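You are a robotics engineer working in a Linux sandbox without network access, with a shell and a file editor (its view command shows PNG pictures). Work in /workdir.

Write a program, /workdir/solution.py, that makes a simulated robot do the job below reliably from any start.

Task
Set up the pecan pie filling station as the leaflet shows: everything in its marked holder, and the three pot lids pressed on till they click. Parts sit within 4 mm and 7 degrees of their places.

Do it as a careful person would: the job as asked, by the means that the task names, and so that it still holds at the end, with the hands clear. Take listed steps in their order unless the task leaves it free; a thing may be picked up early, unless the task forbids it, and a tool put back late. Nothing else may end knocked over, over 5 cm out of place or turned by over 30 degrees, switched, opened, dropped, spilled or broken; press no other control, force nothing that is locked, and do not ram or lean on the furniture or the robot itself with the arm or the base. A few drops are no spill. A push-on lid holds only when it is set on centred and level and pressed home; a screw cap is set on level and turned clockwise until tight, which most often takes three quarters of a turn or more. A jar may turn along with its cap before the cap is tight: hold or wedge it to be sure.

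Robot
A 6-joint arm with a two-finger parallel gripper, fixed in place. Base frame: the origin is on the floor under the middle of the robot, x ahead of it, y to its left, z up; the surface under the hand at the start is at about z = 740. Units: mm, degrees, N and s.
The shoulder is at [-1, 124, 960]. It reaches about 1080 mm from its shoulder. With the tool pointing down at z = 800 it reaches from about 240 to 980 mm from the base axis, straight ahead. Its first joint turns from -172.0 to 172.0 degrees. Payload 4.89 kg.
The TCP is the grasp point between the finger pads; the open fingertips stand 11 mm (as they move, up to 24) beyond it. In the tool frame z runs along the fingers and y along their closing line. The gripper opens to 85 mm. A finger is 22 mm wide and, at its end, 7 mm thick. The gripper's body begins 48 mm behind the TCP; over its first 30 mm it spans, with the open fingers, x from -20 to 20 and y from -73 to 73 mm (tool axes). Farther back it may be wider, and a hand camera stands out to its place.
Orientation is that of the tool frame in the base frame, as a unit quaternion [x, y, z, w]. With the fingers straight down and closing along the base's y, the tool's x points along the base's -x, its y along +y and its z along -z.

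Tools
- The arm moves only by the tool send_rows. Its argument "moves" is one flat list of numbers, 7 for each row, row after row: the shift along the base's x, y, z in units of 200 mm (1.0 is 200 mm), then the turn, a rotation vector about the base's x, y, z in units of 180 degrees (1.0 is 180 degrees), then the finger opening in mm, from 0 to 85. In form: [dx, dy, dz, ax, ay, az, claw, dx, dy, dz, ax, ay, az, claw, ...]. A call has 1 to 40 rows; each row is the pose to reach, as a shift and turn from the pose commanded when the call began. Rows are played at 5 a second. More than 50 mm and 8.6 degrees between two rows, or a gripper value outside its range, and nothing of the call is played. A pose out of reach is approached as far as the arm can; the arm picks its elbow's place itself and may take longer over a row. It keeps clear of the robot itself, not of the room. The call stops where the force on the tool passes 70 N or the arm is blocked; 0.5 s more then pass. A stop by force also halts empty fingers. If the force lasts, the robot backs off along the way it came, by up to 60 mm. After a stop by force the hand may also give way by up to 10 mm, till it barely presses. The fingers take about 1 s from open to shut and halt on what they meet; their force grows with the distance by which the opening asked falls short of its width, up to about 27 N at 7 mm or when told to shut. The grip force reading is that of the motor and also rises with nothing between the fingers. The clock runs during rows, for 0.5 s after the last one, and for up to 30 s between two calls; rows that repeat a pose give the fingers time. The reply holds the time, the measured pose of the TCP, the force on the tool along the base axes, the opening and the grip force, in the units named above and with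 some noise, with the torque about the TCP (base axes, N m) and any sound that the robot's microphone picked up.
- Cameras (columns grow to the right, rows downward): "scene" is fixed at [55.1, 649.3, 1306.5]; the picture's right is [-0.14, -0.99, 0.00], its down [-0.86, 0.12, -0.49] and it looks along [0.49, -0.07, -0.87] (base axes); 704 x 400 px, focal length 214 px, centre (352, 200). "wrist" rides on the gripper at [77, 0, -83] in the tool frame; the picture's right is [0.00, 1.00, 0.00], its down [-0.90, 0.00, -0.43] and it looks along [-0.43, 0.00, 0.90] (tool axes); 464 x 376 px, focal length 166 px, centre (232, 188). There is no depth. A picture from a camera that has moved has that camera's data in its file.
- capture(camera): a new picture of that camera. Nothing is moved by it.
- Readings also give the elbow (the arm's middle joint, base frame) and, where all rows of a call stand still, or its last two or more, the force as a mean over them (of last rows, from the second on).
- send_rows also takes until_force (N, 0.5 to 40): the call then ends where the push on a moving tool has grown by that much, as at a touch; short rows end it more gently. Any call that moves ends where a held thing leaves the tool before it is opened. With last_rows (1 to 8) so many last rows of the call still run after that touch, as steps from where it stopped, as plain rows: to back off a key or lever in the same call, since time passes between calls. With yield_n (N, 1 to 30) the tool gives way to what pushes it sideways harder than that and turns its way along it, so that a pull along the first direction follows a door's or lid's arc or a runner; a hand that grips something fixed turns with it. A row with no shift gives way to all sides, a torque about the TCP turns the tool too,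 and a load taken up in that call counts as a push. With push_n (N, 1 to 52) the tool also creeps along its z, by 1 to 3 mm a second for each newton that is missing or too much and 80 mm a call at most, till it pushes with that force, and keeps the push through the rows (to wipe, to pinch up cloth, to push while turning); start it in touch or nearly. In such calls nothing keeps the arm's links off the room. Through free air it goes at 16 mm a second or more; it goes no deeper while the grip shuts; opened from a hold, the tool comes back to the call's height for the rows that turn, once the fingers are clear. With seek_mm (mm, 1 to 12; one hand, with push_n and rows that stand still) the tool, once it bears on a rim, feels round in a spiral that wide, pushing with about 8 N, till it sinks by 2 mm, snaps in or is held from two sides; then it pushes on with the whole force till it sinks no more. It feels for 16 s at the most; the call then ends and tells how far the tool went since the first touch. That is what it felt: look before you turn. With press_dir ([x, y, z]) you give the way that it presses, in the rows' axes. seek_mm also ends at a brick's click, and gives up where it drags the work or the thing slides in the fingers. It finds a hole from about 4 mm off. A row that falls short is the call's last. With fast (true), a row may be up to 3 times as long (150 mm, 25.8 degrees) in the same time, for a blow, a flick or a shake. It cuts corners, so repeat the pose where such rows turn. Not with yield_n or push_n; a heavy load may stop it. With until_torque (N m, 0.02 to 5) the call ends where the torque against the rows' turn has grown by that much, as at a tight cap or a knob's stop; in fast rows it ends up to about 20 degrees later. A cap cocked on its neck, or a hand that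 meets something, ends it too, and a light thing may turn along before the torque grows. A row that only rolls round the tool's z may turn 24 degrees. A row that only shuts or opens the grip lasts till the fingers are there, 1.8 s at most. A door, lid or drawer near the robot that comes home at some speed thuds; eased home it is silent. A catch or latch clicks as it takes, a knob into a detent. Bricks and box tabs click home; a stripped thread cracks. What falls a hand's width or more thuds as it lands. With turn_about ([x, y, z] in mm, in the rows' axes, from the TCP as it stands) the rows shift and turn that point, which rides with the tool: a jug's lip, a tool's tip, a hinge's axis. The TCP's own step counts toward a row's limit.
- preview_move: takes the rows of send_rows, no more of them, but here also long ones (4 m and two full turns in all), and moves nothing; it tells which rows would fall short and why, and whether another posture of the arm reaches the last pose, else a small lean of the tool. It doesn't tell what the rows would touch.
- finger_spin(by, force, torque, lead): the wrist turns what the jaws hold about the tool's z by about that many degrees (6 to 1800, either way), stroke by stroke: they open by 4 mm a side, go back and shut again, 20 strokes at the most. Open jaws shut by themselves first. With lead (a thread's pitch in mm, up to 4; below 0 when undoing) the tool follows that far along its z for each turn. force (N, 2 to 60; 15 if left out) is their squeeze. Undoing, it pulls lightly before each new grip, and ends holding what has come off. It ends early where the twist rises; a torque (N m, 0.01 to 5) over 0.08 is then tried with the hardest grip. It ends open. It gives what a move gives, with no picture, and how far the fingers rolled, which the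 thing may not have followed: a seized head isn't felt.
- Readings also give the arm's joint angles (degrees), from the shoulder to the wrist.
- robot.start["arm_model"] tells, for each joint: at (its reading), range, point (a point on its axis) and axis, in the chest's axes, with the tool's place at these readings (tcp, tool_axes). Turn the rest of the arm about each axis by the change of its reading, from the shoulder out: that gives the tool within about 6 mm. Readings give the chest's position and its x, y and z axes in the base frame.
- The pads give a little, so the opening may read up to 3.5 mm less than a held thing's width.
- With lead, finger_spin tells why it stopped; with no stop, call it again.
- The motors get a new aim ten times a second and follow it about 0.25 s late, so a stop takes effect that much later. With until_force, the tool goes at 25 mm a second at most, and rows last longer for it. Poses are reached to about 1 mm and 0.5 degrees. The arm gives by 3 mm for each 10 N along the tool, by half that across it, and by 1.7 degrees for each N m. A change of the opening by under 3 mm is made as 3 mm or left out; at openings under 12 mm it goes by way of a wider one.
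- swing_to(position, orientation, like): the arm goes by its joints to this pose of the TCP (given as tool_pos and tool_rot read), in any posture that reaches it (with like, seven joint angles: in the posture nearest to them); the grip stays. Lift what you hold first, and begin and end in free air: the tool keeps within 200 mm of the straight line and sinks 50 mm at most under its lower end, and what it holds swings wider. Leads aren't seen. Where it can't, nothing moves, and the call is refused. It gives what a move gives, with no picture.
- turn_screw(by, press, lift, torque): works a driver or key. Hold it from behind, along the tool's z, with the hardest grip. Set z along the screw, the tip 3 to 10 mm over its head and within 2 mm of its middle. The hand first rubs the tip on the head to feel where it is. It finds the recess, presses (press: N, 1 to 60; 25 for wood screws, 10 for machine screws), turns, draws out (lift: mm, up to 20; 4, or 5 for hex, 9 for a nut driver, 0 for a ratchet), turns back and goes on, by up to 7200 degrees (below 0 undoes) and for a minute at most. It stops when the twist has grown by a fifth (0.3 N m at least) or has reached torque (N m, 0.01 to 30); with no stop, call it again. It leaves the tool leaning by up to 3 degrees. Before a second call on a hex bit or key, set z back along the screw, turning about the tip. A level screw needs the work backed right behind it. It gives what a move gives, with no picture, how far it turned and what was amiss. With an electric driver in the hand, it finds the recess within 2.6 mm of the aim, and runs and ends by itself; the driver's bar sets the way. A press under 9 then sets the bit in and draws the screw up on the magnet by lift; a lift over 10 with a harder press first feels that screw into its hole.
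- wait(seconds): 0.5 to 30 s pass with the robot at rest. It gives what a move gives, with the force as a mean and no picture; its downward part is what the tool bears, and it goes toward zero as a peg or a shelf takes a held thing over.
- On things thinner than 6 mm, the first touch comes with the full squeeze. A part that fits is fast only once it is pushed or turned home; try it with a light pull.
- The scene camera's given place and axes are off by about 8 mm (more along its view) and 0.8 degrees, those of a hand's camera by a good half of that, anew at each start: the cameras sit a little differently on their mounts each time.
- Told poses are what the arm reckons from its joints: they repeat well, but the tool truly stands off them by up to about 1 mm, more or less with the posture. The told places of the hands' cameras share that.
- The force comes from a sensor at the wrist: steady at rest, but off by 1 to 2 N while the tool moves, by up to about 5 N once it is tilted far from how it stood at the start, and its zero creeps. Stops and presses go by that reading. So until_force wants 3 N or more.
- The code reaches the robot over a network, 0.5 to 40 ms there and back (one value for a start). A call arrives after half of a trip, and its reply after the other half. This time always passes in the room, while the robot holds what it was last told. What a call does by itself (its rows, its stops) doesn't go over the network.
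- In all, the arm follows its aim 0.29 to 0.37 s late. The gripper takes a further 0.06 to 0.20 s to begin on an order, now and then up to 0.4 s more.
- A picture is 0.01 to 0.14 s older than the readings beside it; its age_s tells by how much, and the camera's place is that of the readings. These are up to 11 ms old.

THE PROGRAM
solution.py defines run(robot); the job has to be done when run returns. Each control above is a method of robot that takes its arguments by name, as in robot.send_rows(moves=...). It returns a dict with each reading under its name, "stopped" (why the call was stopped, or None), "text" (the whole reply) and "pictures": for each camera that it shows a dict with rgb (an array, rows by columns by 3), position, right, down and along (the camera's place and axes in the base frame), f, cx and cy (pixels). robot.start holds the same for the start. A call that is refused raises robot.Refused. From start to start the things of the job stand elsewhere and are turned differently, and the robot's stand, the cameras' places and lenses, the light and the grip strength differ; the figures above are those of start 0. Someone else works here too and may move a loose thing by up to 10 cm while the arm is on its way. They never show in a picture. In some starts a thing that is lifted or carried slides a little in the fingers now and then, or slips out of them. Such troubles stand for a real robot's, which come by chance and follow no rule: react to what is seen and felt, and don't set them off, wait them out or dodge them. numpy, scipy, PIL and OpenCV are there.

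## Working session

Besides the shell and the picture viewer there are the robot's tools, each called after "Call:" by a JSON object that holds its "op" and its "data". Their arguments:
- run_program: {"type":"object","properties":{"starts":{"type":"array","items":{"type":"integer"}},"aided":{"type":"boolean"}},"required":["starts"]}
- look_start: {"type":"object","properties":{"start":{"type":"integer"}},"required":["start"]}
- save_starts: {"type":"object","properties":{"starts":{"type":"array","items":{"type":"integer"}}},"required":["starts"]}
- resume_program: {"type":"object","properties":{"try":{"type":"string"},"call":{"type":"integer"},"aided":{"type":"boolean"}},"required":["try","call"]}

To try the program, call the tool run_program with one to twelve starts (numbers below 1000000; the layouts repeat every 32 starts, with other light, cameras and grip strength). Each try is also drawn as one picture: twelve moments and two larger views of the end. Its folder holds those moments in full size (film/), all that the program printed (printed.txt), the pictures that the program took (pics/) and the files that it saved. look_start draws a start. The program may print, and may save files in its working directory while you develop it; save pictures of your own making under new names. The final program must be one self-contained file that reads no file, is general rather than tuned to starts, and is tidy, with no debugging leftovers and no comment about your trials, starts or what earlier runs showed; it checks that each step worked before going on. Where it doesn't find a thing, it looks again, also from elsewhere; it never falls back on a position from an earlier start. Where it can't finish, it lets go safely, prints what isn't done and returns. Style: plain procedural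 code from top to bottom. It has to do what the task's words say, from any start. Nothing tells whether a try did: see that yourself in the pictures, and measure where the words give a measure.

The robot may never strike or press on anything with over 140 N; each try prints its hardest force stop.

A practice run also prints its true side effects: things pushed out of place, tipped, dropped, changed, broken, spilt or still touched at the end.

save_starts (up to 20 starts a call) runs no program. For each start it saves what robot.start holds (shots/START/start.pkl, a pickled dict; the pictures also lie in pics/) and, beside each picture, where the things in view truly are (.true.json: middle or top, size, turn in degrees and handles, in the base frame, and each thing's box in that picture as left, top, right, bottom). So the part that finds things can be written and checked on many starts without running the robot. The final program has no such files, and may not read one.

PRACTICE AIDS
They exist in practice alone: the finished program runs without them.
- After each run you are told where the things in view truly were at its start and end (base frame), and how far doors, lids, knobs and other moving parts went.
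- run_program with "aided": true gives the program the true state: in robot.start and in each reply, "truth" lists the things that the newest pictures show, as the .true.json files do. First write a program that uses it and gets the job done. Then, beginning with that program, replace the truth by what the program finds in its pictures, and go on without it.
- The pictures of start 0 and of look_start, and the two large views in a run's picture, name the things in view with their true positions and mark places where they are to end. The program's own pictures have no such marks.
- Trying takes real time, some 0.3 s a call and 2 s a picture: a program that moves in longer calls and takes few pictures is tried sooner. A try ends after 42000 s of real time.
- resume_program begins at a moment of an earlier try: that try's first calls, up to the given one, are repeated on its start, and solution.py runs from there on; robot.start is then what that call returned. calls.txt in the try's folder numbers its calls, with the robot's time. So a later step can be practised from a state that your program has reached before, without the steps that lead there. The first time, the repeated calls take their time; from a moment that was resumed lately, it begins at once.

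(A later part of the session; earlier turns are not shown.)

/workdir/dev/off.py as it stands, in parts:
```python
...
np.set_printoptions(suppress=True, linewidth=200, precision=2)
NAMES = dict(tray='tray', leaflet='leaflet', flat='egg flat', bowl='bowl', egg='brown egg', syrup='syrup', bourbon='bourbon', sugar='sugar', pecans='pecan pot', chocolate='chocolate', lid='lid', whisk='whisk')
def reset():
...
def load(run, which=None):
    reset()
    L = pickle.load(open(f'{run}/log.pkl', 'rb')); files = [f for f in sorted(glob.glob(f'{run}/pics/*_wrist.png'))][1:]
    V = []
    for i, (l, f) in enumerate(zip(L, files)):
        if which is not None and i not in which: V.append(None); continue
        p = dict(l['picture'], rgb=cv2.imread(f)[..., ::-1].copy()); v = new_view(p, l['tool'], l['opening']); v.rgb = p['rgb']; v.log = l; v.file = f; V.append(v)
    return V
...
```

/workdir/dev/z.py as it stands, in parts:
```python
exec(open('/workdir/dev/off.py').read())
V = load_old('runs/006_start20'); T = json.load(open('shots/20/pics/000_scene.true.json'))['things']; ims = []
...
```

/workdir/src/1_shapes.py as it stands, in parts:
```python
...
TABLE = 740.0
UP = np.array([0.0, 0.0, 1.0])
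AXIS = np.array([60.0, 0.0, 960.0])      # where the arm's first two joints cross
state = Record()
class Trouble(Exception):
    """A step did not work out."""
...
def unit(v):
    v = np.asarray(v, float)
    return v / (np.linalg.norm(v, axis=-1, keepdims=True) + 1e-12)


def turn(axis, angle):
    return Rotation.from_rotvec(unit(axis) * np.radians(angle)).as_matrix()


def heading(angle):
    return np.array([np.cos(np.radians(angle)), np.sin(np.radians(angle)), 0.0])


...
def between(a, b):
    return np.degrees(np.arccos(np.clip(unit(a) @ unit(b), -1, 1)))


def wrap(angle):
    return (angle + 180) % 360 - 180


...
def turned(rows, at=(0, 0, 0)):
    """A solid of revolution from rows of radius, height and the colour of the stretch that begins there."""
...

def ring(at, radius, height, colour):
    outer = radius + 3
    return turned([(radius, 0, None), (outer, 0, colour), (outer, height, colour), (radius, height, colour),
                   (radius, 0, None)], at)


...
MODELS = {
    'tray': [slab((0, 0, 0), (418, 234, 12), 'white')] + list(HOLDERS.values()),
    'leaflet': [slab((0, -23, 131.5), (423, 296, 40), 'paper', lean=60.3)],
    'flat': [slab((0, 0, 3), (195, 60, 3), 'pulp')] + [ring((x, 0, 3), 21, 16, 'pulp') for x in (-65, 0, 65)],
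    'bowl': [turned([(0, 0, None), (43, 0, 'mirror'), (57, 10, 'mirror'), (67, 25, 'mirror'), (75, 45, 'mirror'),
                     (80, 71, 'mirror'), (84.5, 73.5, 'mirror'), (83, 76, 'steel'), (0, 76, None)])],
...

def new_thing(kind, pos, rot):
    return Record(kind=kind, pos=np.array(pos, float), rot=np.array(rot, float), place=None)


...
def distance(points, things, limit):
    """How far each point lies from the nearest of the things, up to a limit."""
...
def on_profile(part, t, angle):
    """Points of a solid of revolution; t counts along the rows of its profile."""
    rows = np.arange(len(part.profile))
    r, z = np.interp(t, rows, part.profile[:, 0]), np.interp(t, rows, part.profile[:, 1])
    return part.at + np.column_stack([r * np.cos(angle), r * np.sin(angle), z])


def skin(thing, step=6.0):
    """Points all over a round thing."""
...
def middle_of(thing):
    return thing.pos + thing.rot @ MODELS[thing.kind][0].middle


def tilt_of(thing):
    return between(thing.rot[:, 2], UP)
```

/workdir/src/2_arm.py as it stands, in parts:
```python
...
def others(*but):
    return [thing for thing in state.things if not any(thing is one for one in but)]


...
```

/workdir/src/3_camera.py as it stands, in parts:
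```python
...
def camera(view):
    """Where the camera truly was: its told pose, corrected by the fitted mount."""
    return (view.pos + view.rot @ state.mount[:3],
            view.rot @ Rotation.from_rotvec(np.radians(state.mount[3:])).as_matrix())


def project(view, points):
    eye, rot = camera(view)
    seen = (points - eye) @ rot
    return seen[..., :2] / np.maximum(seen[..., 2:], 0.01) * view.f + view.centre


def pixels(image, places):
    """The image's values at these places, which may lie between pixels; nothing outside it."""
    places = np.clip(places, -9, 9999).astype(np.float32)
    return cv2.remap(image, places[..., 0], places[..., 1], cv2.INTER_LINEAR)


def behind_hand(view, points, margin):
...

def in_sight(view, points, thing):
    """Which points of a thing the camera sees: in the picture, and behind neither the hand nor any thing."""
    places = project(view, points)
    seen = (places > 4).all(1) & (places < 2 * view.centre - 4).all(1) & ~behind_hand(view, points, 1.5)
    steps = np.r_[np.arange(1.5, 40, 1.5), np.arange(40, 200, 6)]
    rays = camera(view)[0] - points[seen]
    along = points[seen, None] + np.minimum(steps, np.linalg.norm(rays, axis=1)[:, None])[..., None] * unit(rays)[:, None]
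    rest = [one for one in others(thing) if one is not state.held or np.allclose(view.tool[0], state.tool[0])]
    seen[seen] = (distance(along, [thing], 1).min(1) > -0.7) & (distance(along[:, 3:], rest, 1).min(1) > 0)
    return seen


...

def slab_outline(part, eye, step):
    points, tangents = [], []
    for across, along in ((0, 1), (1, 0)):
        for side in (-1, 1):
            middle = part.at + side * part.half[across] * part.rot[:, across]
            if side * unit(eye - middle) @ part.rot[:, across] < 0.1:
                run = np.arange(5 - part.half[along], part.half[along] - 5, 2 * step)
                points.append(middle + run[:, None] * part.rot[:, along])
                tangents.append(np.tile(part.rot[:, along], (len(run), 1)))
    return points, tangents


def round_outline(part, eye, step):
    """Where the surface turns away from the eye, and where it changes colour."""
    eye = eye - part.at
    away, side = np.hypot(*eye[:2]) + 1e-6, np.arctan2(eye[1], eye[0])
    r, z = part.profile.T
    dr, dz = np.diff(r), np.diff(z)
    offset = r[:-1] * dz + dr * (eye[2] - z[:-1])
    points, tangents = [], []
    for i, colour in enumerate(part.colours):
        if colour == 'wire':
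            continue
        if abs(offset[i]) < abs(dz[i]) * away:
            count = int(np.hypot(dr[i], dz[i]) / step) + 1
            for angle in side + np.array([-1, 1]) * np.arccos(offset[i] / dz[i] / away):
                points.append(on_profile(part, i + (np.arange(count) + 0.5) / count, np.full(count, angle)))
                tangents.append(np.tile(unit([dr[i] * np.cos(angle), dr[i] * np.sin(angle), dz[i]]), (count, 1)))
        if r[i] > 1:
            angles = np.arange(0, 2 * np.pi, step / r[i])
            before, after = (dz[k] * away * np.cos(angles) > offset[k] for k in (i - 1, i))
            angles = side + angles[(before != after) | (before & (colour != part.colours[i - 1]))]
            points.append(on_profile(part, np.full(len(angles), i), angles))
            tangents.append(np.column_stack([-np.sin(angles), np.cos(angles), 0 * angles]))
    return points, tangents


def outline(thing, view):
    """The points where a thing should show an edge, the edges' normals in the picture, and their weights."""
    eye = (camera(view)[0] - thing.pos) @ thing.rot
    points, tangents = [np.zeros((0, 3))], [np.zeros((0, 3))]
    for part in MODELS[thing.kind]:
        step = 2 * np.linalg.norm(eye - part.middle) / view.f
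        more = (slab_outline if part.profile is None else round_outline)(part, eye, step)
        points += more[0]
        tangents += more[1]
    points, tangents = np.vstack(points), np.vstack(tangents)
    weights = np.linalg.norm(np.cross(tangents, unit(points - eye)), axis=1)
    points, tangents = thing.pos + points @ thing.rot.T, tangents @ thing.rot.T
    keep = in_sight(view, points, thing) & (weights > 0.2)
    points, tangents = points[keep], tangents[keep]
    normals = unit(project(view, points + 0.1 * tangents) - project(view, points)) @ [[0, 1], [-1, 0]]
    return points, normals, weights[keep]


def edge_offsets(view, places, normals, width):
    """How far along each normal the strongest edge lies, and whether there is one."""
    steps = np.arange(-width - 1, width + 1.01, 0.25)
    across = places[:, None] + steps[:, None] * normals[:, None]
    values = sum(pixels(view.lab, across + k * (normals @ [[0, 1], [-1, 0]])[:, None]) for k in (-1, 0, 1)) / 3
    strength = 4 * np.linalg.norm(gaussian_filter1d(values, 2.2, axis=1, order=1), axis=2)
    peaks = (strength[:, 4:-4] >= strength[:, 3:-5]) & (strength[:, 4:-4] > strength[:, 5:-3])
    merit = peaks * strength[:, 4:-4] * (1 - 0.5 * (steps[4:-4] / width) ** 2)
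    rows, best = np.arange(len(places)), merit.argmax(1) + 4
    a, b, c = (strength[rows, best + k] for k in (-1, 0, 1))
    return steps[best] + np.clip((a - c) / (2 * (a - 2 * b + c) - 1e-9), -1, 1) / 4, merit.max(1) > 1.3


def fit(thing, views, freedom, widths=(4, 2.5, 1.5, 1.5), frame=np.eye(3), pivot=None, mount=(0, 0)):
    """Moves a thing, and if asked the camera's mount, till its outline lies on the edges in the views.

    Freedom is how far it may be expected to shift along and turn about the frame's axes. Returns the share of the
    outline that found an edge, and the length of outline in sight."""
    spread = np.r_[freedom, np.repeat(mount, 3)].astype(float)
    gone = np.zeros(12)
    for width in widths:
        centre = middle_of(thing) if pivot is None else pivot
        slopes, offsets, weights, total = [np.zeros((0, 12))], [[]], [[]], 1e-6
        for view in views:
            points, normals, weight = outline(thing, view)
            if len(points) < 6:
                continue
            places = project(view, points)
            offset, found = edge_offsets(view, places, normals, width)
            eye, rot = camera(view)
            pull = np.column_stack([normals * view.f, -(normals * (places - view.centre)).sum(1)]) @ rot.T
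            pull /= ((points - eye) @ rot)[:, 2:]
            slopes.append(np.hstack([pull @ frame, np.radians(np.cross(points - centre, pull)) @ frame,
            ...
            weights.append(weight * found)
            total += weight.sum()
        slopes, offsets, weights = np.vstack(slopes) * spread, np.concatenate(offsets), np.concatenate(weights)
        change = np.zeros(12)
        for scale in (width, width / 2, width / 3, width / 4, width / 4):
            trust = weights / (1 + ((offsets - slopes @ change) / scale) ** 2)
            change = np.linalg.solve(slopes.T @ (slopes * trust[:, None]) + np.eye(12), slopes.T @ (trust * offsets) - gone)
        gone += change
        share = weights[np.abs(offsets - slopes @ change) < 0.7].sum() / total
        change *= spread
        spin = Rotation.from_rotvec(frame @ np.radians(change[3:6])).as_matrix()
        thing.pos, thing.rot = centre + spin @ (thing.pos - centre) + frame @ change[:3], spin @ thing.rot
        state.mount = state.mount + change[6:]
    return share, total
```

View /workdir/view/a.png

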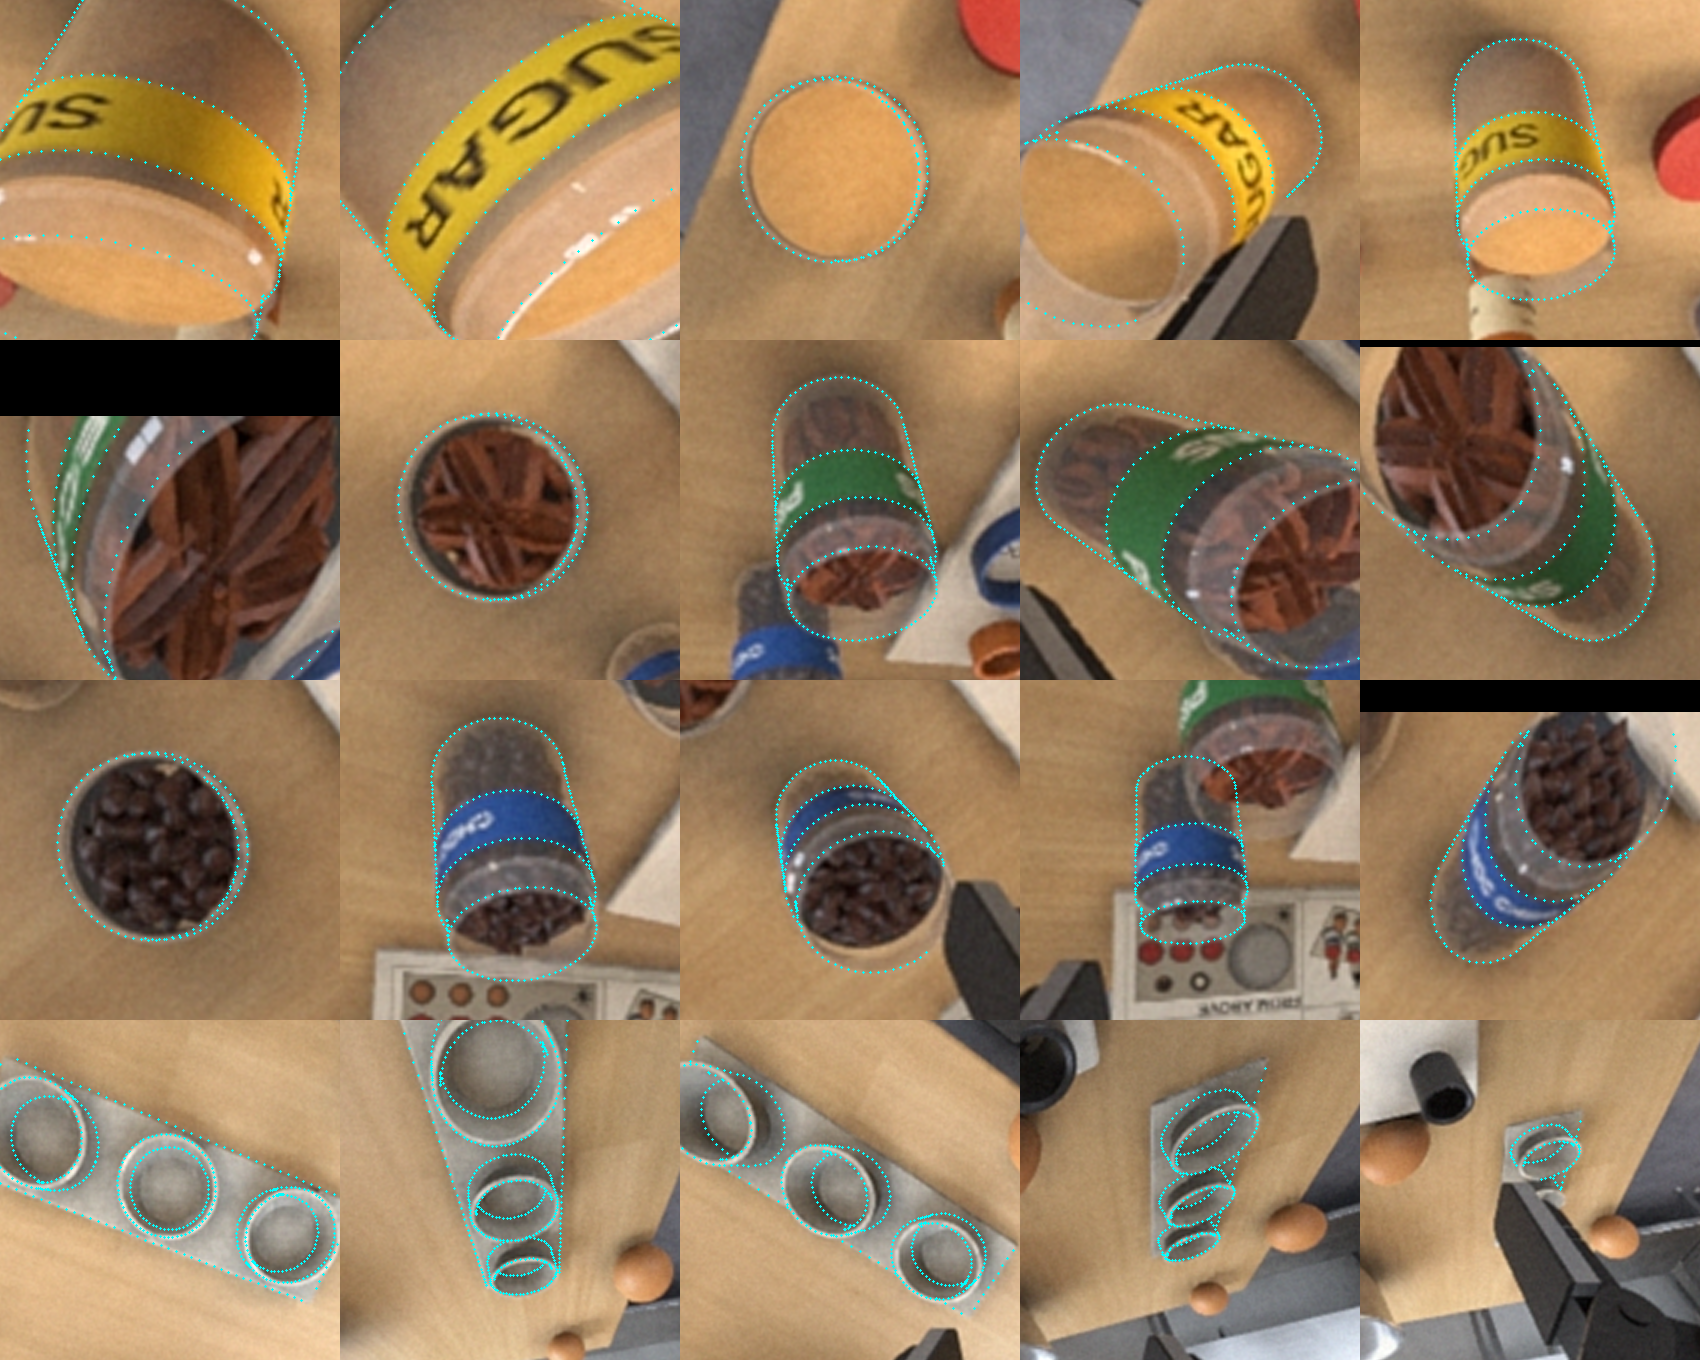

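```bash
cd /workdir && python3 - <<'EOF'
import re
s = open('src/1_shapes.py').read()
s = s.replace('''def ring(at, radius, height, colour):
    outer = radius + 3
    return turned([(radius, 0, None), (outer, 0, colour), (outer, height, colour), (radius, height, colour),
                   (radius, 0, None)], at)''', '''def ring(at, radius, height, colour, taper=0.0):
    return turned([(radius - taper, 0, None), (radius - taper + 3, 0, colour), (radius + 3, height, colour),
                   (radius, height, colour), (radius - taper, 0, None)], at)''')
s = s.replace("ring((x, 0, 3), 21, 16, 'pulp')", "ring((x, 0, 3), 21.5, 16, 'pulp', 5)")
open('src/1_shapes.py', 'w').write(s)
s = open('src/3_camera.py').read()
a = s.index('def slab_outline'); b = s.index('def edge_offsets')
s = s[:a] + '''def slab_outline(part, eye, step):
    """Rows of a point, the edge's direction and its weight, along the top face's sides that turn from the eye."""
    rows = []
    for across, along in ((0, 1), (1, 0)):
        for side in (-1, 1):
            middle, way = part.at + side * part.half[across] * part.rot[:, across], part.rot[:, along]
            if side * unit(eye - middle) @ part.rot[:, across] < 0.1:
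                rows += [np.r_[middle + run * way, way, 1] for run in np.arange(5 - part.half[along],
                                                                                part.half[along] - 5, 2 * step)]
    return rows


def round_outline(part, eye, step):
    """Such rows for a round part: where its surface turns from the eye, and where it changes colour."""
    eye = eye - part.at
    away, side = np.hypot(*eye[:2]) + 1e-6, np.arctan2(eye[1], eye[0])
    r, z = part.profile.T
    dr, dz = np.diff(r), np.diff(z)
    offset = r[:-1] * dz + dr * (eye[2] - z[:-1])
    weights = [FAINT.get(colour, 1.0) for colour in part.colours]
    rows = []
    for i, colour in enumerate(part.colours):
        if weights[i] and abs(offset[i]) < abs(dz[i]) * away:
            count = int(np.hypot(dr[i], dz[i]) / step) + 1
            angles = side + np.repeat([-1, 1], count) * np.arccos(offset[i] / dz[i] / away)
            points = on_profile(part, i + np.tile(np.arange(count) + 0.5, 2) / count, angles)
            ways = unit(np.column_stack([dr[i] * np.cos(angles), dr[i] * np.sin(angles), np.full(2 * count, dz[i])]))
            rows.append(np.column_stack([points, ways, np.full(2 * count, weights[i])]))
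        if r[i] > 1 and max(weights[i - 1], weights[i]):
            angles = np.arange(0, 2 * np.pi, step / r[i])
            before, after = (dz[k] * away * np.cos(angles) > offset[k] for k in (i - 1, i))
            angles = side + angles[(before != after) | (before & (colour != part.colours[i - 1]))]
            rows.append(np.column_stack([on_profile(part, np.full(len(angles), i), angles), -np.sin(angles),
                                         np.cos(angles), 0 * angles, 0 * angles + max(weights[i - 1], weights[i])]))
    return rows


def outline(thing, view):
    """The points where a thing should show an edge, the edges' normals in the picture, and their weights."""
    eye = (camera(view)[0] - thing.pos) @ thing.rot
    rows = [np.zeros((0, 7))]
    for part in MODELS[thing.kind]:
        step = 2 * np.linalg.norm(eye - part.middle) / view.f
        rows += (slab_outline if part.profile is None else round_outline)(part, eye, step)
    rows = np.vstack(rows)
    sideways = np.linalg.norm(np.cross(rows[:, 3:6], unit(rows[:, :3] - eye)), axis=1)
    points = thing.pos + rows[:, :3] @ thing.rot.T
    keep = in_sight(view, points, thing) & (sideways > 0.2)
    points, ways = points[keep], rows[keep, 3:6] @ thing.rot.T
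    normals = unit(project(view, points + 0.1 * ways) - project(view, points)) @ [[0, 1], [-1, 0]]
    return points, normals, (rows[:, 6] * sideways)[keep]


''' + s[b:]
s = s.replace('''def slab_outline''', '''FAINT = {None: 0.0, 'wire': 0.0, 'clear': 0.3, 'sugar': 0.3, 'pecans': 0.3, 'chocolate': 0.3}


def slab_outline''', 1)
open('src/3_camera.py', 'w').write(s)
EOF
cat > src/4_find.py <<'EOF'
# ---------------------------------------------------------------- finding a model by its colours

# Log brightness, red against green and blue against green, each relative to the wood; then how far they may stray.
COLOURS = {'wood': (0.0, 0.0, 0.0, 0.55, 0.07, 0.12), 'white': (0.3, -0.16, 0.22, 0.35, 0.08, 0.11),
           'paper': (0.1, -0.13, 0.19, 0.35, 0.07, 0.09), 'pulp': (-0.08, -0.125, 0.19, 0.35, 0.06, 0.08),
           'steel': (-0.1, -0.17, 0.28, 0.6, 0.07, 0.09), 'wire': (-0.15, -0.09, 0.14, 0.45, 0.07, 0.11),
           'grey': (-0.45, -0.15, 0.25, 0.4, 0.07, 0.1), 'black': (-1.05, -0.11, 0.22, 0.65, 0.11, 0.14),
           'red': (-0.3, 0.62, 0.17, 0.5, 0.28, 0.18), 'orange': (-0.65, 0.34, -0.15, 0.45, 0.16, 0.22),
           'yellow': (-0.5, 0.07, -0.7, 0.5, 0.15, 0.4), 'green': (-0.7, -0.42, -0.07, 0.5, 0.22, 0.22),
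           'blue': (-0.7, -0.33, 0.58, 0.5, 0.19, 0.22), 'brown': (-1.0, 0.0, 0.15, 0.5, 0.1, 0.12),
           'shell': (-0.15, 0.16, -0.12, 0.45, 0.09, 0.14), 'amber': (-0.55, 0.33, -0.33, 0.5, 0.16, 0.22),
           'syrup': (-1.0, 0.07, 0.04, 0.5, 0.13, 0.2), 'cream': (0.0, -0.02, 0.04, 0.35, 0.11, 0.17),
           'cap': (0.3, -0.16, 0.22, 0.35, 0.09, 0.12), 'sugar': (0.0, 0.05, -0.12, 0.25, 0.07, 0.1),
           'pecans': (-0.7, 0.3, 0.0, 0.45, 0.17, 0.18), 'chocolate': (-0.95, 0.07, 0.18, 0.5, 0.13, 0.15)}

# For each kind: its telling colour, the step of the search, and the tilts at which it can rest.
SEARCH = {'tray': ('white', 14, (0,)), 'leaflet': ('paper', 20, (0,)), 'flat': ('pulp', 10, (0,)),
          'bowl': ('steel', 12, (0,)), 'egg': ('shell', 8, (98, 0)), 'whisk': ('black', 7, (86,)),
          'syrup': ('cap', 7, (0, 90)), 'bourbon': ('black', 7, (0, 90)), 'lid': ('red', 8, (0,)),
          'sugar': ('yellow', 8, (0, 90)), 'pecans': ('green', 8, (0, 90)), 'chocolate': ('blue', 8, (0, 90))}


def colour_map(view, colour):
    """How much each pixel looks like a colour, and beside that whether the hand leaves it free."""
    if not view.maps:
        eye, rot = camera(view)
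        height, width = view.tints.shape[:2]
        grid = np.stack(np.meshgrid(np.arange(1.5, width, 4), np.arange(1.5, height, 4)), -1)
        rays = np.dstack([(grid - view.centre) / view.f, np.ones(grid.shape[:2])]).reshape(-1, 3) @ rot.T
        free = ~behind_hand(view, eye + 400 * rays, 3).reshape(grid.shape[:2])
        view.maps['free'] = cv2.resize(np.float32(free), (width, height))
    if colour not in view.maps:
        stray = (((view.tints - np.float32(COLOURS[colour][:3])) / np.float32(COLOURS[colour][3:])) ** 2).sum(2)
        view.maps[colour] = np.dstack([view.maps['free'] / (1 + stray ** 2), view.maps['free']])
    return view.maps[colour]


def patches(thing):
    """For each colour, points of a thing that have it, with their normals; 'wood' is the table round it."""
    found = {}
    for part in MODELS[thing.kind]:
        if part.profile is None:
            grid = np.array([(x, y, 0) for x in (-0.94, -0.5, 0, 0.5, 0.94) for y in (-0.9, -0.3, 0.3, 0.9)])
            points = part.at + grid * part.half @ part.rot.T
            found.setdefault(part.colour, []).append(np.hstack([points, np.tile(part.rot[:, 2], (len(grid), 1))]))
            continue
        for i, (colour, (dr, dz)) in enumerate(zip(part.colours, np.diff(part.profile, axis=0))):
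            if colour in COLOURS and np.hypot(dr, dz) > (2 if thing.kind == 'egg' else 3.5):
                count = 4 if thing.kind == 'egg' else 6 if len(MODELS[thing.kind]) > 1 else 12
                angles = 2 * np.pi * (np.arange(count) + i / 2) / count
                normals = unit(np.column_stack([dz * np.cos(angles), dz * np.sin(angles), np.full(count, -dr)]))
                points = on_profile(part, i + np.resize([0.2, 0.5, 0.8], count), angles)
                found.setdefault(colour, []).append(np.hstack([points, normals]))
    found = {colour: np.vstack(rows) for colour, rows in found.items()}
    found = {colour: (thing.pos + rows[:, :3] @ thing.rot.T, rows[:, 3:] @ thing.rot.T) for colour, rows in found.items()}
    if thing.kind != 'leaflet':
        body = np.vstack([points for points, _ in found.values()]) if len(MODELS[thing.kind]) > 1 else skin(thing)
        low, high = body.min(0) - 14, body.max(0) + 14
        ways = np.array([heading(angle) for angle in range(0, 360, 30)])
        edge = ways if tilt_of(thing) < 1 and len(MODELS[thing.kind]) == 1 else np.clip(2 * ways, -1, 1)
        found['wood'] = ((low + high + edge * (high - low)) / 2 * [1, 1, 0] + TABLE * UP, unit(ways + 0.8 * UP))
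    return {colour: (points[normals[:, 2] > -0.4], normals[normals[:, 2] > -0.4])
            for colour, (points, normals) in found.items()}


def colour_scores(groups, spots, views):
    """How well the views bear out the patches when they are put at each spot (x, y, yaw)."""
    cos, sin = np.cos(np.radians(spots[:, 2:])), np.sin(np.radians(spots[:, 2:]))
    logs, wood = [], 1.0
    for colour, pair in groups.items():
        points, normals = (np.dstack([cos * v[:, 0] - sin * v[:, 1], sin * v[:, 0] + cos * v[:, 1], 0 * cos + v[:, 2]])
                           for v in pair)
        points[..., :2] += spots[:, None, :2]
        sums = np.tile([0.1, 0.6], (len(spots), 1))
        for view in views:
            facing = np.maximum(np.einsum('ijk,ijk->ij', normals, unit(camera(view)[0] - points)) - 0.1, 0)
            sums += np.einsum('ij,ijk->ik', facing, pixels(colour_map(view, colour), project(view, points)))
        if colour == 'wood':
            wood = 0.25 + 0.75 * sums[:, 0] / sums[:, 1]
        else:
            logs.append(np.log(0.03 + sums[:, 0] / sums[:, 1]))
    return np.exp(np.mean(logs, axis=0)) * wood


def best_spots(kind, tilt, views, around, radius, count):
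    """The likeliest poses of a kind that rests at this tilt, by colour alone, each with its score."""
    key, step, _ = SEARCH[kind]
    model = new_thing(kind, UP * (TABLE + 11.6 * (kind == 'tray')), turn([0, 1, 0], tilt))
    if len(MODELS[kind]) == 1:
        model.pos[2] += TABLE - skin(model)[:, 2].min()
    model.pos[:2] -= patches(model)[key][0].mean(0)[:2]
    groups = patches(model)
    lines = np.arange(-radius, radius + 1, step)
    spots = np.stack(np.meshgrid(around[0] + lines, around[1] + lines, [0]), -1).reshape(-1, 3)
    spots = spots[np.hypot(*(spots[:, :2] - around[:2]).T) <= radius]
    symmetric = tilt == 0 and len(MODELS[kind]) == 1
    points = groups[key][0]
    if symmetric:
        core = {key: (points[::2], groups[key][1][::2])}
    else:
        core = {key: (points[:, 2].mean() * UP + step * np.array([heading(a) for a in (0, 120, 240)]), np.tile(UP, (3, 1)))}
    likely = np.concatenate([colour_scores(core, part, views) for part in np.array_split(spots, len(spots) // 8000 + 1)])
    spots = spots[np.argsort(-likely)[:{'tray': 1500, 'flat': 1500, 'leaflet': 900}.get(kind, 500)]]
    yaws = [0] if symmetric else range(0, 360, 45 if kind == 'egg' else 15)
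    spots = np.vstack([spots + [0, 0, yaw] for yaw in yaws])
    scores = np.concatenate([colour_scores(groups, part, views) for part in np.array_split(spots, len(yaws))])
    steps = np.stack(np.meshgrid(*[[-1, 0, 1]] * 3), -1).reshape(-1, 3) * [step, step, 0 if symmetric else yaws[1]]
    result = []
    while len(result) < count and scores.max() > 0.04:
        spot = spots[scores.argmax()]
        alike = (np.abs(wrap(spots[:, 2] - spot[2])) < 100) | (kind in ('egg', 'flat'))
        scores[(np.hypot(*(spots - spot)[:, :2].T) < 3.5 * step) & alike] = 0
        for size in (0.6, 0.5, 0.4, 0.3, 0.2, 0.1):
            near = colour_scores(groups, spot + size * steps, views)
            spot = spot + size * steps[near.argmax()]
        spin = turn(UP, spot[2])
        result.append((near.max(), new_thing(kind, spin @ model.pos + [spot[0], spot[1], 0], spin @ model.rot)))
    return result


def settle(thing, views, widths=(4, 2.5, 1.5, 1.5)):
    """Fits a thing that rests on the table; a lying egg may point any way, its blunt end included."""
    if thing.kind != 'egg':
        upright = tilt_of(thing) < 1 and len(MODELS[thing.kind]) == 1
        return fit(thing, views, [5, 5, 0, 0, 0, 0 if upright else 5], widths)
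    tries = []
    for angle in (0, 60, 120, 180, 240, 300) if tilt_of(thing) > 45 else (0,):
        trial = new_thing('egg', thing.pos, turn(UP, angle) @ thing.rot)
        trial.pos += middle_of(thing) - middle_of(trial)
        tries.append((fit(trial, views, [4, 4, 1.5, 12, 12, 20], widths, itself=thing), trial))
    result, best = max(tries, key=lambda one: one[0][0] - one[0][2])
    thing.pos, thing.rot = best.pos, best.rot
    return result


def search(kind, views, around, radius, count=1, fallen=False):
    """Up to so many things of a kind that the views show and that are not known yet, the surest first."""
    tilts = SEARCH[kind][2] if fallen or kind == 'egg' else SEARCH[kind][2][:1]
    guesses = [guess for tilt in tilts for guess in best_spots(kind, tilt, views, around, radius, count + 5)]
    rated = []
    for score, thing in sorted(guesses, key=lambda guess: -guess[0]):
        if score > 0.1 and not overlaps(thing, state.things) and sum(s > score for s, _ in rated) < 3 * count:
            share, length, _ = settle(thing, views)
            rated.append((score * share * min(1, length / 30), thing))
    found = []
    for thing.merit, thing in []:
        pass
    for merit, thing in sorted(rated, key=lambda one: -one[0]):
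        thing.merit = merit
        if merit > 0.1 and len(found) < count and not overlaps(thing, state.things + found):
            found.append(thing)
    state.rated = sorted(rated, key=lambda one: -one[0])
    return found


def overlaps(thing, things):
    """Whether a thing would lie deep inside any of these."""
    points = skin(thing) if len(MODELS[thing.kind]) == 1 else middle_of(thing)[None]
    return distance(points, things, 1).min() < (-7 if len(points) > 1 else 0.5)


EOF
python3 - <<'EOF'
s = open('/workdir/src/4_find.py').read()
s = s.replace("    for thing.merit, thing in []:\n        pass\n", "")
open('/workdir/src/4_find.py', 'w').write(s)
s = open('/workdir/src/3_camera.py').read()
s = s.replace("pivot=None, mount=(0, 0)):", "pivot=None, mount=(0, 0), itself=None):")
s = s.replace("points, normals, weight = outline(thing, view)", "points, normals, weight = outline(thing, view, itself)")
s = s.replace("def outline(thing, view):", "def outline(thing, view, itself=None):").replace("in_sight(view, points, thing) & (sideways", "in_sight(view, points, thing, itself) & (sideways")
s = s.replace("def in_sight(view, points, thing):", "def in_sight(view, points, thing, itself=None):").replace("in others(thing) if one is not", "in others(thing, itself) if one is not")
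s = s.replace("""        share = weights[np.abs(offsets - slopes @ change) < 0.7].sum() / total
""", """        left = np.abs(offsets - slopes @ change)
        share, error = weights[left < 0.7].sum() / total, weights @ np.minimum(left, 0.7) / (weights.sum() + 1e-6)
""").replace("return share, total", "return share, total, error")
open('/workdir/src/3_camera.py', 'w').write(s)
EOF
cat > dev/det.py <<'EOF'
exec(open('/workdir/dev/off.py').read())
for run in sys.argv[1:]:
    V = load(run)[:7]; t0 = time.time(); state.tool = V[0].tool
    mount, G = pickle.load(open(run + '/gt.pkl', 'rb')); G = [new_thing(*g) for g in G]
    def report(kind, found, n):
        s = kind[:4]
        for t in found:
            g = min([g for g in G if g.kind == kind], key=lambda g: np.linalg.norm(middle_of(g) - middle_of(t)), default=None)
            s += f' {t.merit:.2f}'
            if g is None: s += '?'; continue
            d = np.linalg.norm(middle_of(g) - middle_of(t)); a = between(g.rot[:, 2], t.rot[:, 2]) if kind not in ('tray', 'leaflet') else between(g.rot[:, 0], t.rot[:, 0])
            if d > 3 or a > 8: s += f'[!{d:.0f}mm {a:.0f}d]'
        if len(found) < n: s += ' MISSING'
        rest = [m for m, t in state.rated if not any(np.linalg.norm(middle_of(t) - middle_of(f)) < 20 and (kind == 'egg' or between(t.rot[:, 0], f.rot[:, 0]) < 60) for f in found)]
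        return s + (f' ({rest[0]:.2f})' if rest else '') + '; '
    f = search('tray', V[:1], AXIS + heading(25) * 600, 650); s = report('tray', f, 1); state.things += f
    fit(f[0], V, [5, 5, .3, 0, 0, 2], (6, 4, 3, 2, 1.5, 1.5), mount=(6, 1))
    for kind, n in (('leaflet', 1), ('bowl', 1), ('lid', 3), ('chocolate', 1), ('pecans', 1), ('sugar', 1), ('syrup', 1), ('bourbon', 1), ('whisk', 1), ('flat', 1), ('egg', 3)):
        f = search(kind, V, state.things[0].pos, 750, n); s += report(kind, f, n); state.things += f
    print(run[5:], f'{time.time()-t0:.0f}s', s, flush=True)
EOF
(python3 dev/det.py runs/011_start{0,1,2,3,4,5} > /tmp/a.txt 2>&1 & python3 dev/det.py runs/011_start{6,7,8,9,10,11} > /tmp/b.txt 2>&1; wait); cat /tmp/a.txt /tmp/b.txt
```

```text
Traceback (most recent call last):
  File "/workdir/dev/det.py", line 19, in <module>
    f = search(kind, V, state.things[0].pos, 750, n); s += report(kind, f, n); state.things += f
  File "<string>", line 707, in search
  File "<string>", line 658, in best_spots
  File "<string>", line 180, in skin
ValueError: diff requires input that is at least one dimensional
Traceback (most recent call last):
  File "/workdir/dev/det.py", line 19, in <module>
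    f = search(kind, V, state.things[0].pos, 750, n); s += report(kind, f, n); state.things += f
  File "<string>", line 707, in search
  File "<string>", line 658, in best_spots
  File "<string>", line 180, in skin
ValueError: diff requires input that is at least one dimensional
```

```bash
cd /workdir && python3 - <<'EOF'
s = open('/workdir/src/4_find.py').read()
s = s.replace("len(MODELS[thing.kind]) == 1", "thing.kind not in FIXTURES").replace("len(MODELS[thing.kind]) > 1", "thing.kind in FIXTURES").replace("len(MODELS[kind]) == 1", "kind not in FIXTURES")
open('/workdir/src/4_find.py', 'w').write(s)
s = open('/workdir/src/1_shapes.py').read()
s = s.replace("\n\ndef new_thing", "\nFIXTURES = ('tray', 'leaflet', 'flat')\n\n\ndef new_thing")
open('/workdir/src/1_shapes.py', 'w').write(s)
EOF
(python3 dev/det.py runs/011_start{0,1,2,3,4,5} > /tmp/a.txt 2>&1 & python3 dev/det.py runs/011_start{6,7,8,9,10,11} > /tmp/b.txt 2>&1; wait); cat /tmp/a.txt /tmp/b.txt
```

```text
011_start0 11s tray 0.31[!6mm 1d] (0.07); leaf 0.62[!671mm 6d] (0.32); bowl MISSING (0.06); lid 0.91 0.91 0.91; choc 0.32 (0.02); peca 0.53 (0.01); suga 0.45; syru MISSING (0.05); bour 0.50 (0.03); whis 0.53 (0.19); flat 0.25[!572mm 0d] (0.22); egg 0.85 0.79 0.75 (0.73); 
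Traceback (most recent call last):
  File "/workdir/dev/det.py", line 17, in <module>
    fit(f[0], V, [5, 5, .3, 0, 0, 2], (6, 4, 3, 2, 1.5, 1.5), mount=(6, 1))
        ~^^^
IndexError: list index out of range
011_start6 11s tray 0.29[!5mm 0d] (0.03); leaf 0.27? (0.25); bowl 0.37[!6mm 0d] (0.04); lid 0.92 0.91 0.90 (0.88); choc 0.39 (0.01); peca 0.43 (0.00); suga 0.43 (0.00); syru 0.51 (0.04); bour 0.42 (0.05); whis 0.52 (0.08); flat 0.10[!1001mm 0d] (0.10); egg 0.92 0.80 0.77 (0.66); 
011_start7 10s tray 0.41[!4mm 0d] (0.09); leaf 0.95? (0.28); bowl 0.11[!809mm 0d] (0.11); lid 0.97 0.96 0.88 (0.80); choc 0.45; peca 0.34 (0.01); suga 0.51 (0.01); syru MISSING (0.06); bour 0.55 (0.02); whis 0.52 (0.15); flat 0.53 (0.21); egg 0.78 0.73 0.71; 
011_start8 10s tray 0.39[!4mm 0d] (0.06); leaf 1.01? (0.30); bowl 0.36[!7mm 0d] (0.12); lid 0.91 0.89 0.88; choc 0.53; peca 0.44 (0.03); suga 0.37; syru 0.52 (0.06); bour MISSING (0.03); whis 0.49; flat 0.15[!674mm 0d] (0.06); egg 0.71 0.59 0.48 (0.45); 
011_start9 10s tray 0.36[!5mm 0d] (0.00); leaf 0.34[!237mm 75d] (0.26); bowl 0.10[!1138mm 0d] (0.09); lid 0.91 0.84 0.84 (0.80); choc 0.30 (0.03); peca 0.35 (0.02); suga 0.43 (0.02); syru MISSING (0.04); bour MISSING (0.04); whis 0.21[!15mm 0d] (0.18); flat 0.24[!598mm 0d] (0.08); egg 0.89 0.88 0.73 (0.67); 
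011_start10 11s tray 0.13 (0.03); leaf 0.34? (0.25); bowl 0.46 (0.07); lid 0.91 0.89 0.89 (0.84); choc 0.57; peca 0.50; suga 0.47; syru MISSING (0.07); bour 0.57 (0.04); whis 0.49 (0.03); flat 0.24[!565mm 0d] (0.04); egg 0.72 0.67 0.64 (0.59); 
011_start11 10s tray 0.41[!7mm 0d] (0.03); leaf 0.21? (0.21); bowl MISSING (0.06); lid 0.92 0.91 0.88 (0.86); choc 0.39 (0.01); peca 0.38 (0.01); suga 0.41 (0.00); syru 0.58 (0.09); bour 0.39 (0.02); whis 0.56 (0.18); flat 0.44 (0.09); egg 0.83 0.78 0.77 (0.76); 
```

```bash
cd /workdir && cat > dev/det2.py <<'EOF'
exec(open('/workdir/dev/off.py').read())
for run, kinds in [a.split(':') for a in sys.argv[1:]]:
    run = glob.glob(f'runs/01[1-9]_start{run}')[0]
    V = load(run)[:7]; state.tool = V[0].tool
    state.mount, G = pickle.load(open(run + '/gt.pkl', 'rb')); G = [new_thing(*g) for g in G]
    for k in kinds.split(','):
        W = V[:1] if k == 'tray' else V
        g = [g for g in G if g.kind == k][0]; P = patches(g); state.things = [x for x in G if x is not g]
        print(run, k, 'true score', colour_scores(P, np.zeros((1, 3)), W), {c: colour_scores({c: P[c], 'x': P[c]} if 0 else {c: P[c]}, np.zeros((1, 3)), W).round(2)[0].item() for c in P if c != 'wood'})
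        for sc, t in best_spots(k, SEARCH[k][2][0], W, G[0].pos, 750, 3):
            d = middle_of(t) - middle_of(g); r = settle(t, W); print('   ', round(sc, 2), d[:2].round(), np.round(r, 2), (middle_of(t) - middle_of(g))[:2].round(), round(between(t.rot[:, 0], g.rot[:, 0])))
EOF
python3 dev/det2.py 0:bowl,syrup,leaflet,flat 1:tray 7:bowl 8:bourbon,flat 9:whisk,leaflet
```

```text
runs/011_start0 bowl true score [0.62] {'steel': 0.74}
    0.73 [ 712. -739.] [  0.04 445.14   0.54] [ 713. -742.] 134
    0.7 [ 670. -784.] [  0.05 351.41   0.59] [ 678. -788.] 134
    0.64 [ 598. -847.] [  0.05 268.7    0.56] [ 595. -846.] 134
runs/011_start0 syrup true score [0.6] {'syrup': 0.67, 'cream': 0.49, 'cap': 0.82}
    0.34 [108. -61.] [  0.08 213.     0.48] [110. -67.] 96
    0.33 [ 83. -85.] [  0.08 239.75   0.48] [ 86. -91.] 96
    0.33 [ 80. -89.] [  0.07 243.45   0.5 ] [ 83. -94.] 96
runs/011_start0 leaflet true score [0.88] {'paper': 0.88}
    0.94 [29. 63.] [  0.33 146.14   0.51] [31. 63.] 24
    0.94 [-38. 206.] [ 0.23 43.56  0.5 ] [-40. 207.] 89
    0.93 [ 622. -258.] [ 0.67 67.08  0.1 ] [ 618. -261.] 6
runs/011_start0 flat true score [0.6] {'pulp': 0.8}
    0.69 [1056.  -51.] [  0.06 334.04   0.48] [1043.  -63.] 95
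    0.67 [1030.  -26.] [  0.05 343.17   0.54] [1019.  -38.] 88
    0.66 [1080.  -74.] [  0.06 301.53   0.53] [1066.  -85.] 87
runs/011_start1 tray true score [0.24] {'white': 0.83, 'black': 0.48, 'grey': 0.57, 'brown': 0.58, 'orange': 0.32, 'yellow': 0.28, 'green': 0.36, 'blue': 0.21}
    0.19 [633. 247.] [ 0.08 80.61  0.53] [633. 247.] 137
    0.18 [579. 243.] [ 0.09 80.93  0.59] [580. 248.] 155
    0.18 [693. 142.] [  0.12 134.31   0.49] [694. 144.] 10
runs/011_start7 bowl true score [0.56] {'steel': 0.67}
    0.77 [ 820. -658.] [  0.13 216.94   0.55] [ 820. -666.] 117
    0.76 [ 791. -219.] [  0.05 320.11   0.56] [ 794. -218.] 117
    0.76 [ 742. -209.] [  0.16 361.33   0.52] [ 731. -221.] 117
runs/011_start8 bourbon true score [0.49] {'amber': 0.68, 'cream': 0.65, 'black': 0.38}
    0.27 [-481.  217.] [  0.12 186.85   0.52] [-479.  216.] 171
    0.21 [-536.  203.] [  0.11 162.03   0.49] [-541.  203.] 171
    0.14 [-558.  210.] [  0.08 163.44   0.53] [-555.  209.] 171
runs/011_start8 flat true score [0.49] {'pulp': 0.71}
    0.8 [452. 550.] [  0.08 231.79   0.51] [443. 539.] 94
    0.77 [483. 522.] [  0.01 200.71   0.53] [484. 522.] 91
    0.75 [603.  68.] [  0.28 321.61   0.47] [601.  67.] 86
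runs/011_start9 whisk true score [0.39] {'black': 0.6, 'steel': 0.65, 'wire': 0.32}
    0.5 [-244.  672.] [ 0.21 94.86  0.49] [-234.  671.] 6
    0.46 [-253.  649.] [ 0.35 98.8   0.25] [-251.  645.] 6
    0.42 [ 84. 843.] [ 0.2  25.42  0.39] [ 85. 842.] 6
runs/011_start9 leaflet true score [0.87] {'paper': 0.87}
    0.98 [ 17. 196.] [ 0.31 61.28  0.46] [ 16. 198.] 78
    0.97 [ 43. 287.] [ 0.22 30.46  0.51] [ 43. 287.] 86
    0.97 [ 73. 252.] [ 0.42 29.73  0.42] [ 72. 253.] 89
```

```bash
cd /workdir && python3 - <<'EOF'
s = open('/workdir/src/4_find.py').read()
a = s.index("    if thing.kind != 'leaflet':"); b = s.index("def settle")
s = s[:a] + '''    fixture = thing.kind in FIXTURES
    body = np.vstack([points for points, _ in found.values()]) if fixture else skin(thing)
    low, high = body.min(0) - (26 if fixture else 14), body.max(0) + (26 if fixture else 14)
    ways = np.array([heading(angle) for angle in range(0, 360, 15 if fixture else 30)])
    edge = np.clip(1.6 * ways, -1, 1) if fixture or tilt_of(thing) > 1 else ways
    found['wood'] = (low + high + edge * (high - low)) / 2 * [1, 1, 0] + TABLE * UP, unit(ways + UP)
    return {colour: (points[normals[:, 2] > -0.4], normals[normals[:, 2] > -0.4])
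            for colour, (points, normals) in found.items()}


def colour_share(colour, points, normals, views):
    """For each row of points, how much of what the views see of them has the colour."""
    sums = np.tile([0.002, 0.03], (len(points), 1)) * points.shape[1]
    for first in range(0, len(points), 4000):
        rows = slice(first, first + 4000)
        for view in views:
            facing = np.einsum('ijk,ijk->ij', normals[rows], unit(camera(view)[0] - points[rows]))
            values = pixels(colour_map(view, colour), project(view, points[rows]))
            sums[rows] += np.einsum('ij,ijk->ik', np.maximum(facing - 0.1, 0), values)
    return sums[:, 0] / sums[:, 1]


def colour_scores(groups, spots, views):
    """How well the views bear out the patches when they are put at each spot (x, y, yaw)."""
    cos, sin = np.cos(np.radians(spots[:, 2:])), np.sin(np.radians(spots[:, 2:]))
    shares = {}
    for colour, pair in groups.items():
        points, normals = (np.dstack([cos * v[:, 0] - sin * v[:, 1], sin * v[:, 0] + cos * v[:, 1], 0 * cos + v[:, 2]])
                           for v in pair)
        points[..., :2] += spots[:, None, :2]
        shares[colour] = colour_share(colour, points, normals, views)
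    wood = 0.25 + 0.75 * shares.pop('wood', 1.0)
    return wood * np.exp(np.log(0.03 + np.array(list(shares.values()))).mean(0))


def find_table(views):
    """The outline of the table top, from where the views show wood at its height."""
    lines = np.arange(-1300.0, 1300, 10)
    grid = np.stack(np.meshgrid(lines, lines, [TABLE]), -1).reshape(-1, 1, 3)
    wood = colour_share('wood', grid, 0 * grid + UP, views).reshape(len(lines), -1) > 0.4
    wood = cv2.morphologyEx(np.uint8(wood), cv2.MORPH_OPEN, np.ones((3, 3)))
    _, labels, sizes, _ = cv2.connectedComponentsWithStats(cv2.dilate(wood, np.ones((7, 7))))
    if len(sizes) < 2:
        raise Trouble('the table is not in sight')
    top = (labels == 1 + sizes[1:, 4].argmax()) & (wood > 0)
    return cv2.convexHull(np.float32(grid.reshape(len(lines), -1, 3)[top][:, :2]))[:, 0].astype(float)


def inside_table(points):
    """How far points lie within the table's outline."""
    sides = unit(np.roll(state.table, -1, axis=0) - state.table)
    offsets = points[..., None, :2] - state.table
    return (sides[:, 0] * offsets[..., 1] - sides[:, 1] * offsets[..., 0]).min(-1)


def best_spots(kind, tilt, floor, views, around, radius, count):
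    """The likeliest poses of a kind that rests at this tilt and height, by colour alone, each with its score."""
    key, step, _ = SEARCH[kind]
    model = new_thing(kind, UP * floor, turn([0, 1, 0], tilt))
    if kind not in FIXTURES:
        model.pos[2] += floor - skin(model)[:, 2].min()
    symmetric = tilt == 0 and kind not in FIXTURES
    model.pos[:2] -= patches(model)[key][0].mean(0)[:2] * (not symmetric)
    groups = patches(model)
    rough = {colour: groups[colour] for colour in (key, 'wood')} if kind in FIXTURES else groups

    lines = np.arange(-radius, radius + 1, step)
    spots = np.stack(np.meshgrid(around[0] + lines, around[1] + lines, [0]), -1).reshape(-1, 3)
    spots = spots[(np.hypot(*(spots[:, :2] - around[:2]).T) <= radius) & (inside_table(spots) > -25)]
    spots = spots[distance(spots + (floor + 6) * UP, [one for one in state.things if one.kind != 'flat'], 1) > 0]
    core = groups[key][0][:, 2].mean() * UP + step * np.array([heading(angle) for angle in (0, 120, 240)])
    core = {key: groups[key] if symmetric else (core, np.tile(UP, (3, 1)))}
    spots = spots[colour_scores(core, spots, views) > 0.13]
    yaws = [0] if symmetric else range(0, 360, 45 if kind == 'egg' else 15)
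    spots = np.vstack([spots + [0, 0, yaw] for yaw in yaws])
    scores = colour_scores(rough, spots, views)

    steps = np.stack(np.meshgrid(*[[-1, 0, 1]] * 3), -1).reshape(-1, 3) * [step, step, 0 if symmetric else yaws[1]]
    result = []
    while len(result) < count and scores.max(initial=0) > 0.05:
        spot = spots[scores.argmax()]
        alike = (np.abs(wrap(spots[:, 2] - spot[2])) < 100) | (kind in ('egg', 'flat'))
        scores[(np.hypot(*(spots - spot)[:, :2].T) < 3.5 * step) & alike] = 0
        for size, used in zip((0.6, 0.4, 0.3, 0.3, 0.3, 0.2, 0.1), [rough] * 3 + [groups] * 4):
            near = colour_scores(used, spot + size * steps, views)
            spot = spot + size * steps[near.argmax()]
        spin = turn(UP, spot[2])
        result.append((near.max(), new_thing(kind, spin @ model.pos + [spot[0], spot[1], 0], spin @ model.rot)))
    return result


''' + s[b:]
s = s.replace("best_spots(kind, tilt, views, around, radius, count + 5)", "best_spots(kind, tilt, TABLE + 11.6 * (kind == 'tray'), views, around, radius, count + 5)")
open('/workdir/src/4_find.py', 'w').write(s)
s = open('dev/det.py').read()
s = s.replace("    f = search('tray'", "    state.table = find_table(V[:1]); f = search('tray'").replace("    for kind, n in", "    state.table = find_table(V); s += f'area {cv2.contourArea(np.float32(state.table))/1e4:.0f}; '\n    for kind, n in").replace("    fit(f[0]", "    if not f: print(run, s); continue\n    fit(f[0]").replace("d > 3 or a > 8", "d > (8 if kind in ('tray', 'leaflet') else 3) or a > 8").replace("< 20 and", "< 35 and")
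open('dev/det.py', 'w').write(s)
EOF
(python3 dev/det.py runs/011_start{0,1,2,3,4,5} > /tmp/a.txt 2>&1 & python3 dev/det.py runs/011_start{6,7,8,9,10,11} > /tmp/b.txt 2>&1; wait); cat /tmp/a.txt /tmp/b.txt
```

```text
011_start0 17s tray 0.43 (0.03); area 88; leaf 0.91 (0.32); bowl 0.34[!6mm 0d] (0.06); lid 0.92 0.92 0.91; choc 0.31 (0.02); peca 0.53; suga 0.45; syru 0.57 (0.09); bour 0.49 (0.03); whis 0.54 (0.18); flat 0.43 (0.30); egg 0.84 0.79 0.73 (0.67); 
011_start1 16s tray 0.24[!11mm 0d] (0.04); area 88; leaf 0.93? (0.47); bowl 0.32[!9mm 0d] (0.08); lid 0.79 0.78 0.78 (0.37); choc 0.31; peca 0.44; suga 0.36 (0.00); syru 0.51 (0.03); bour 0.31 (0.03); whis 0.46 (0.12); flat 0.10[!700mm 0d] (0.03); egg 0.81 0.74 0.58[!1mm 13d] (0.52); 
011_start2 17s tray 0.42[!9mm 0d] (0.04); area 89; leaf 0.83 (0.25); bowl 0.28[!10mm 0d] (0.11); lid 0.97 0.96 0.92 (0.86); choc 0.49; peca 0.35; suga 0.40 (0.04); syru 0.48 (0.04); bour 0.40 (0.03); whis 0.47 (0.11); flat 0.40 (0.13); egg 0.72 0.65 0.65 (0.47); 
011_start3 17s tray 0.36 (0.03); area 91; leaf 0.85 (0.19); bowl 0.29[!7mm 0d] (0.11); lid 0.92 0.89 0.83 (0.71); choc 0.29 (0.01); peca 0.40; suga 0.41; syru 0.48 (0.04); bour 0.39 (0.01); whis 0.40 (0.14); flat 0.49 (0.23); egg 0.89 0.86 0.84 (0.75); 
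011_start4 18s tray 0.22[!10mm 0d]; area 101; leaf 0.68? (0.36); bowl MISSING (0.09); lid 0.90 0.82 0.81 (0.78); choc 0.33; peca 0.29; suga 0.53 (0.04); syru 0.55 (0.03); bour 0.35 (0.02); whis 0.36 (0.12); flat MISSING (0.06); egg 0.33 0.14[!12mm 60d] MISSING (0.04); 
011_start5 17s tray 0.33[!9mm 0d]; area 88; leaf 0.88 (0.20); bowl 0.17[!19mm 0d] (0.08); lid 0.95 0.90 0.89 (0.86); choc 0.40 (0.01); peca 0.39; suga 0.40; syru 0.61 (0.04); bour 0.40 (0.01); whis 0.44 (0.16); flat 0.44 (0.16); egg 0.79 0.79 0.75 (0.74); 
011_start6 17s tray 0.40 (0.02); area 91; leaf 0.81? (0.22); bowl 0.36[!7mm 0d] (0.07); lid 0.93 0.91 0.91 (0.88); choc 0.38 (0.01); peca 0.42; suga 0.45; syru 0.51 (0.03); bour 0.41 (0.02); whis 0.52 (0.18); flat 0.10[!980mm 0d] (0.08); egg 0.91 0.86 0.81 (0.71); 
011_start7 17s tray 0.46 (0.04); area 87; leaf 0.90? (0.45); bowl 0.12[!1023mm 0d] (0.11); lid 0.98 0.97 0.88 (0.81); choc 0.45; peca 0.34; suga 0.51; syru 0.61 (0.05); bour 0.55 (0.02); whis 0.53 (0.15); flat 0.52 (0.28); egg 0.77 0.71 0.70; 
011_start8 16s tray 0.41 (0.03); area 78; leaf 0.95? (0.32); bowl 0.35[!7mm 0d] (0.11); lid 0.91 0.89 0.89; choc 0.52; peca 0.43; suga 0.37; syru 0.52 (0.07); bour 0.42 (0.03); whis 0.52 (0.17); flat 0.30[!579mm 0d] (0.27); egg 0.69 0.59 0.57 (0.47); 
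011_start9 17s tray 0.45 (0.04); area 91; leaf 0.83 (0.29); bowl 0.10[!1138mm 0d] (0.06); lid 0.92 0.89 0.88 (0.84); choc 0.30 (0.02); peca 0.35; suga 0.44 (0.04); syru 0.69 (0.05); bour 0.31 (0.04); whis 0.44 (0.17); flat 0.25[!668mm 0d] (0.24); egg 0.88 0.87 0.85 (0.65); 
011_start10 17s tray 0.20 (0.04); area 84; leaf 0.82? (0.24); bowl 0.45 (0.07); lid 0.92 0.90 0.89 (0.84); choc 0.58; peca 0.49; suga 0.49 (0.04); syru 0.66 (0.06); bour 0.57 (0.04); whis 0.49 (0.11); flat 0.36 (0.24); egg 0.71 0.66 0.66 (0.61); 
011_start11 16s tray 0.46; area 89; leaf 0.87? (0.50); bowl MISSING (0.07); lid 0.93 0.91 0.89 (0.86); choc 0.38; peca 0.37; suga 0.41; syru 0.57 (0.03); bour 0.39 (0.02); whis 0.57 (0.17); flat 0.42 (0.16); egg 0.81 0.80 0.79 (0.66); 
```

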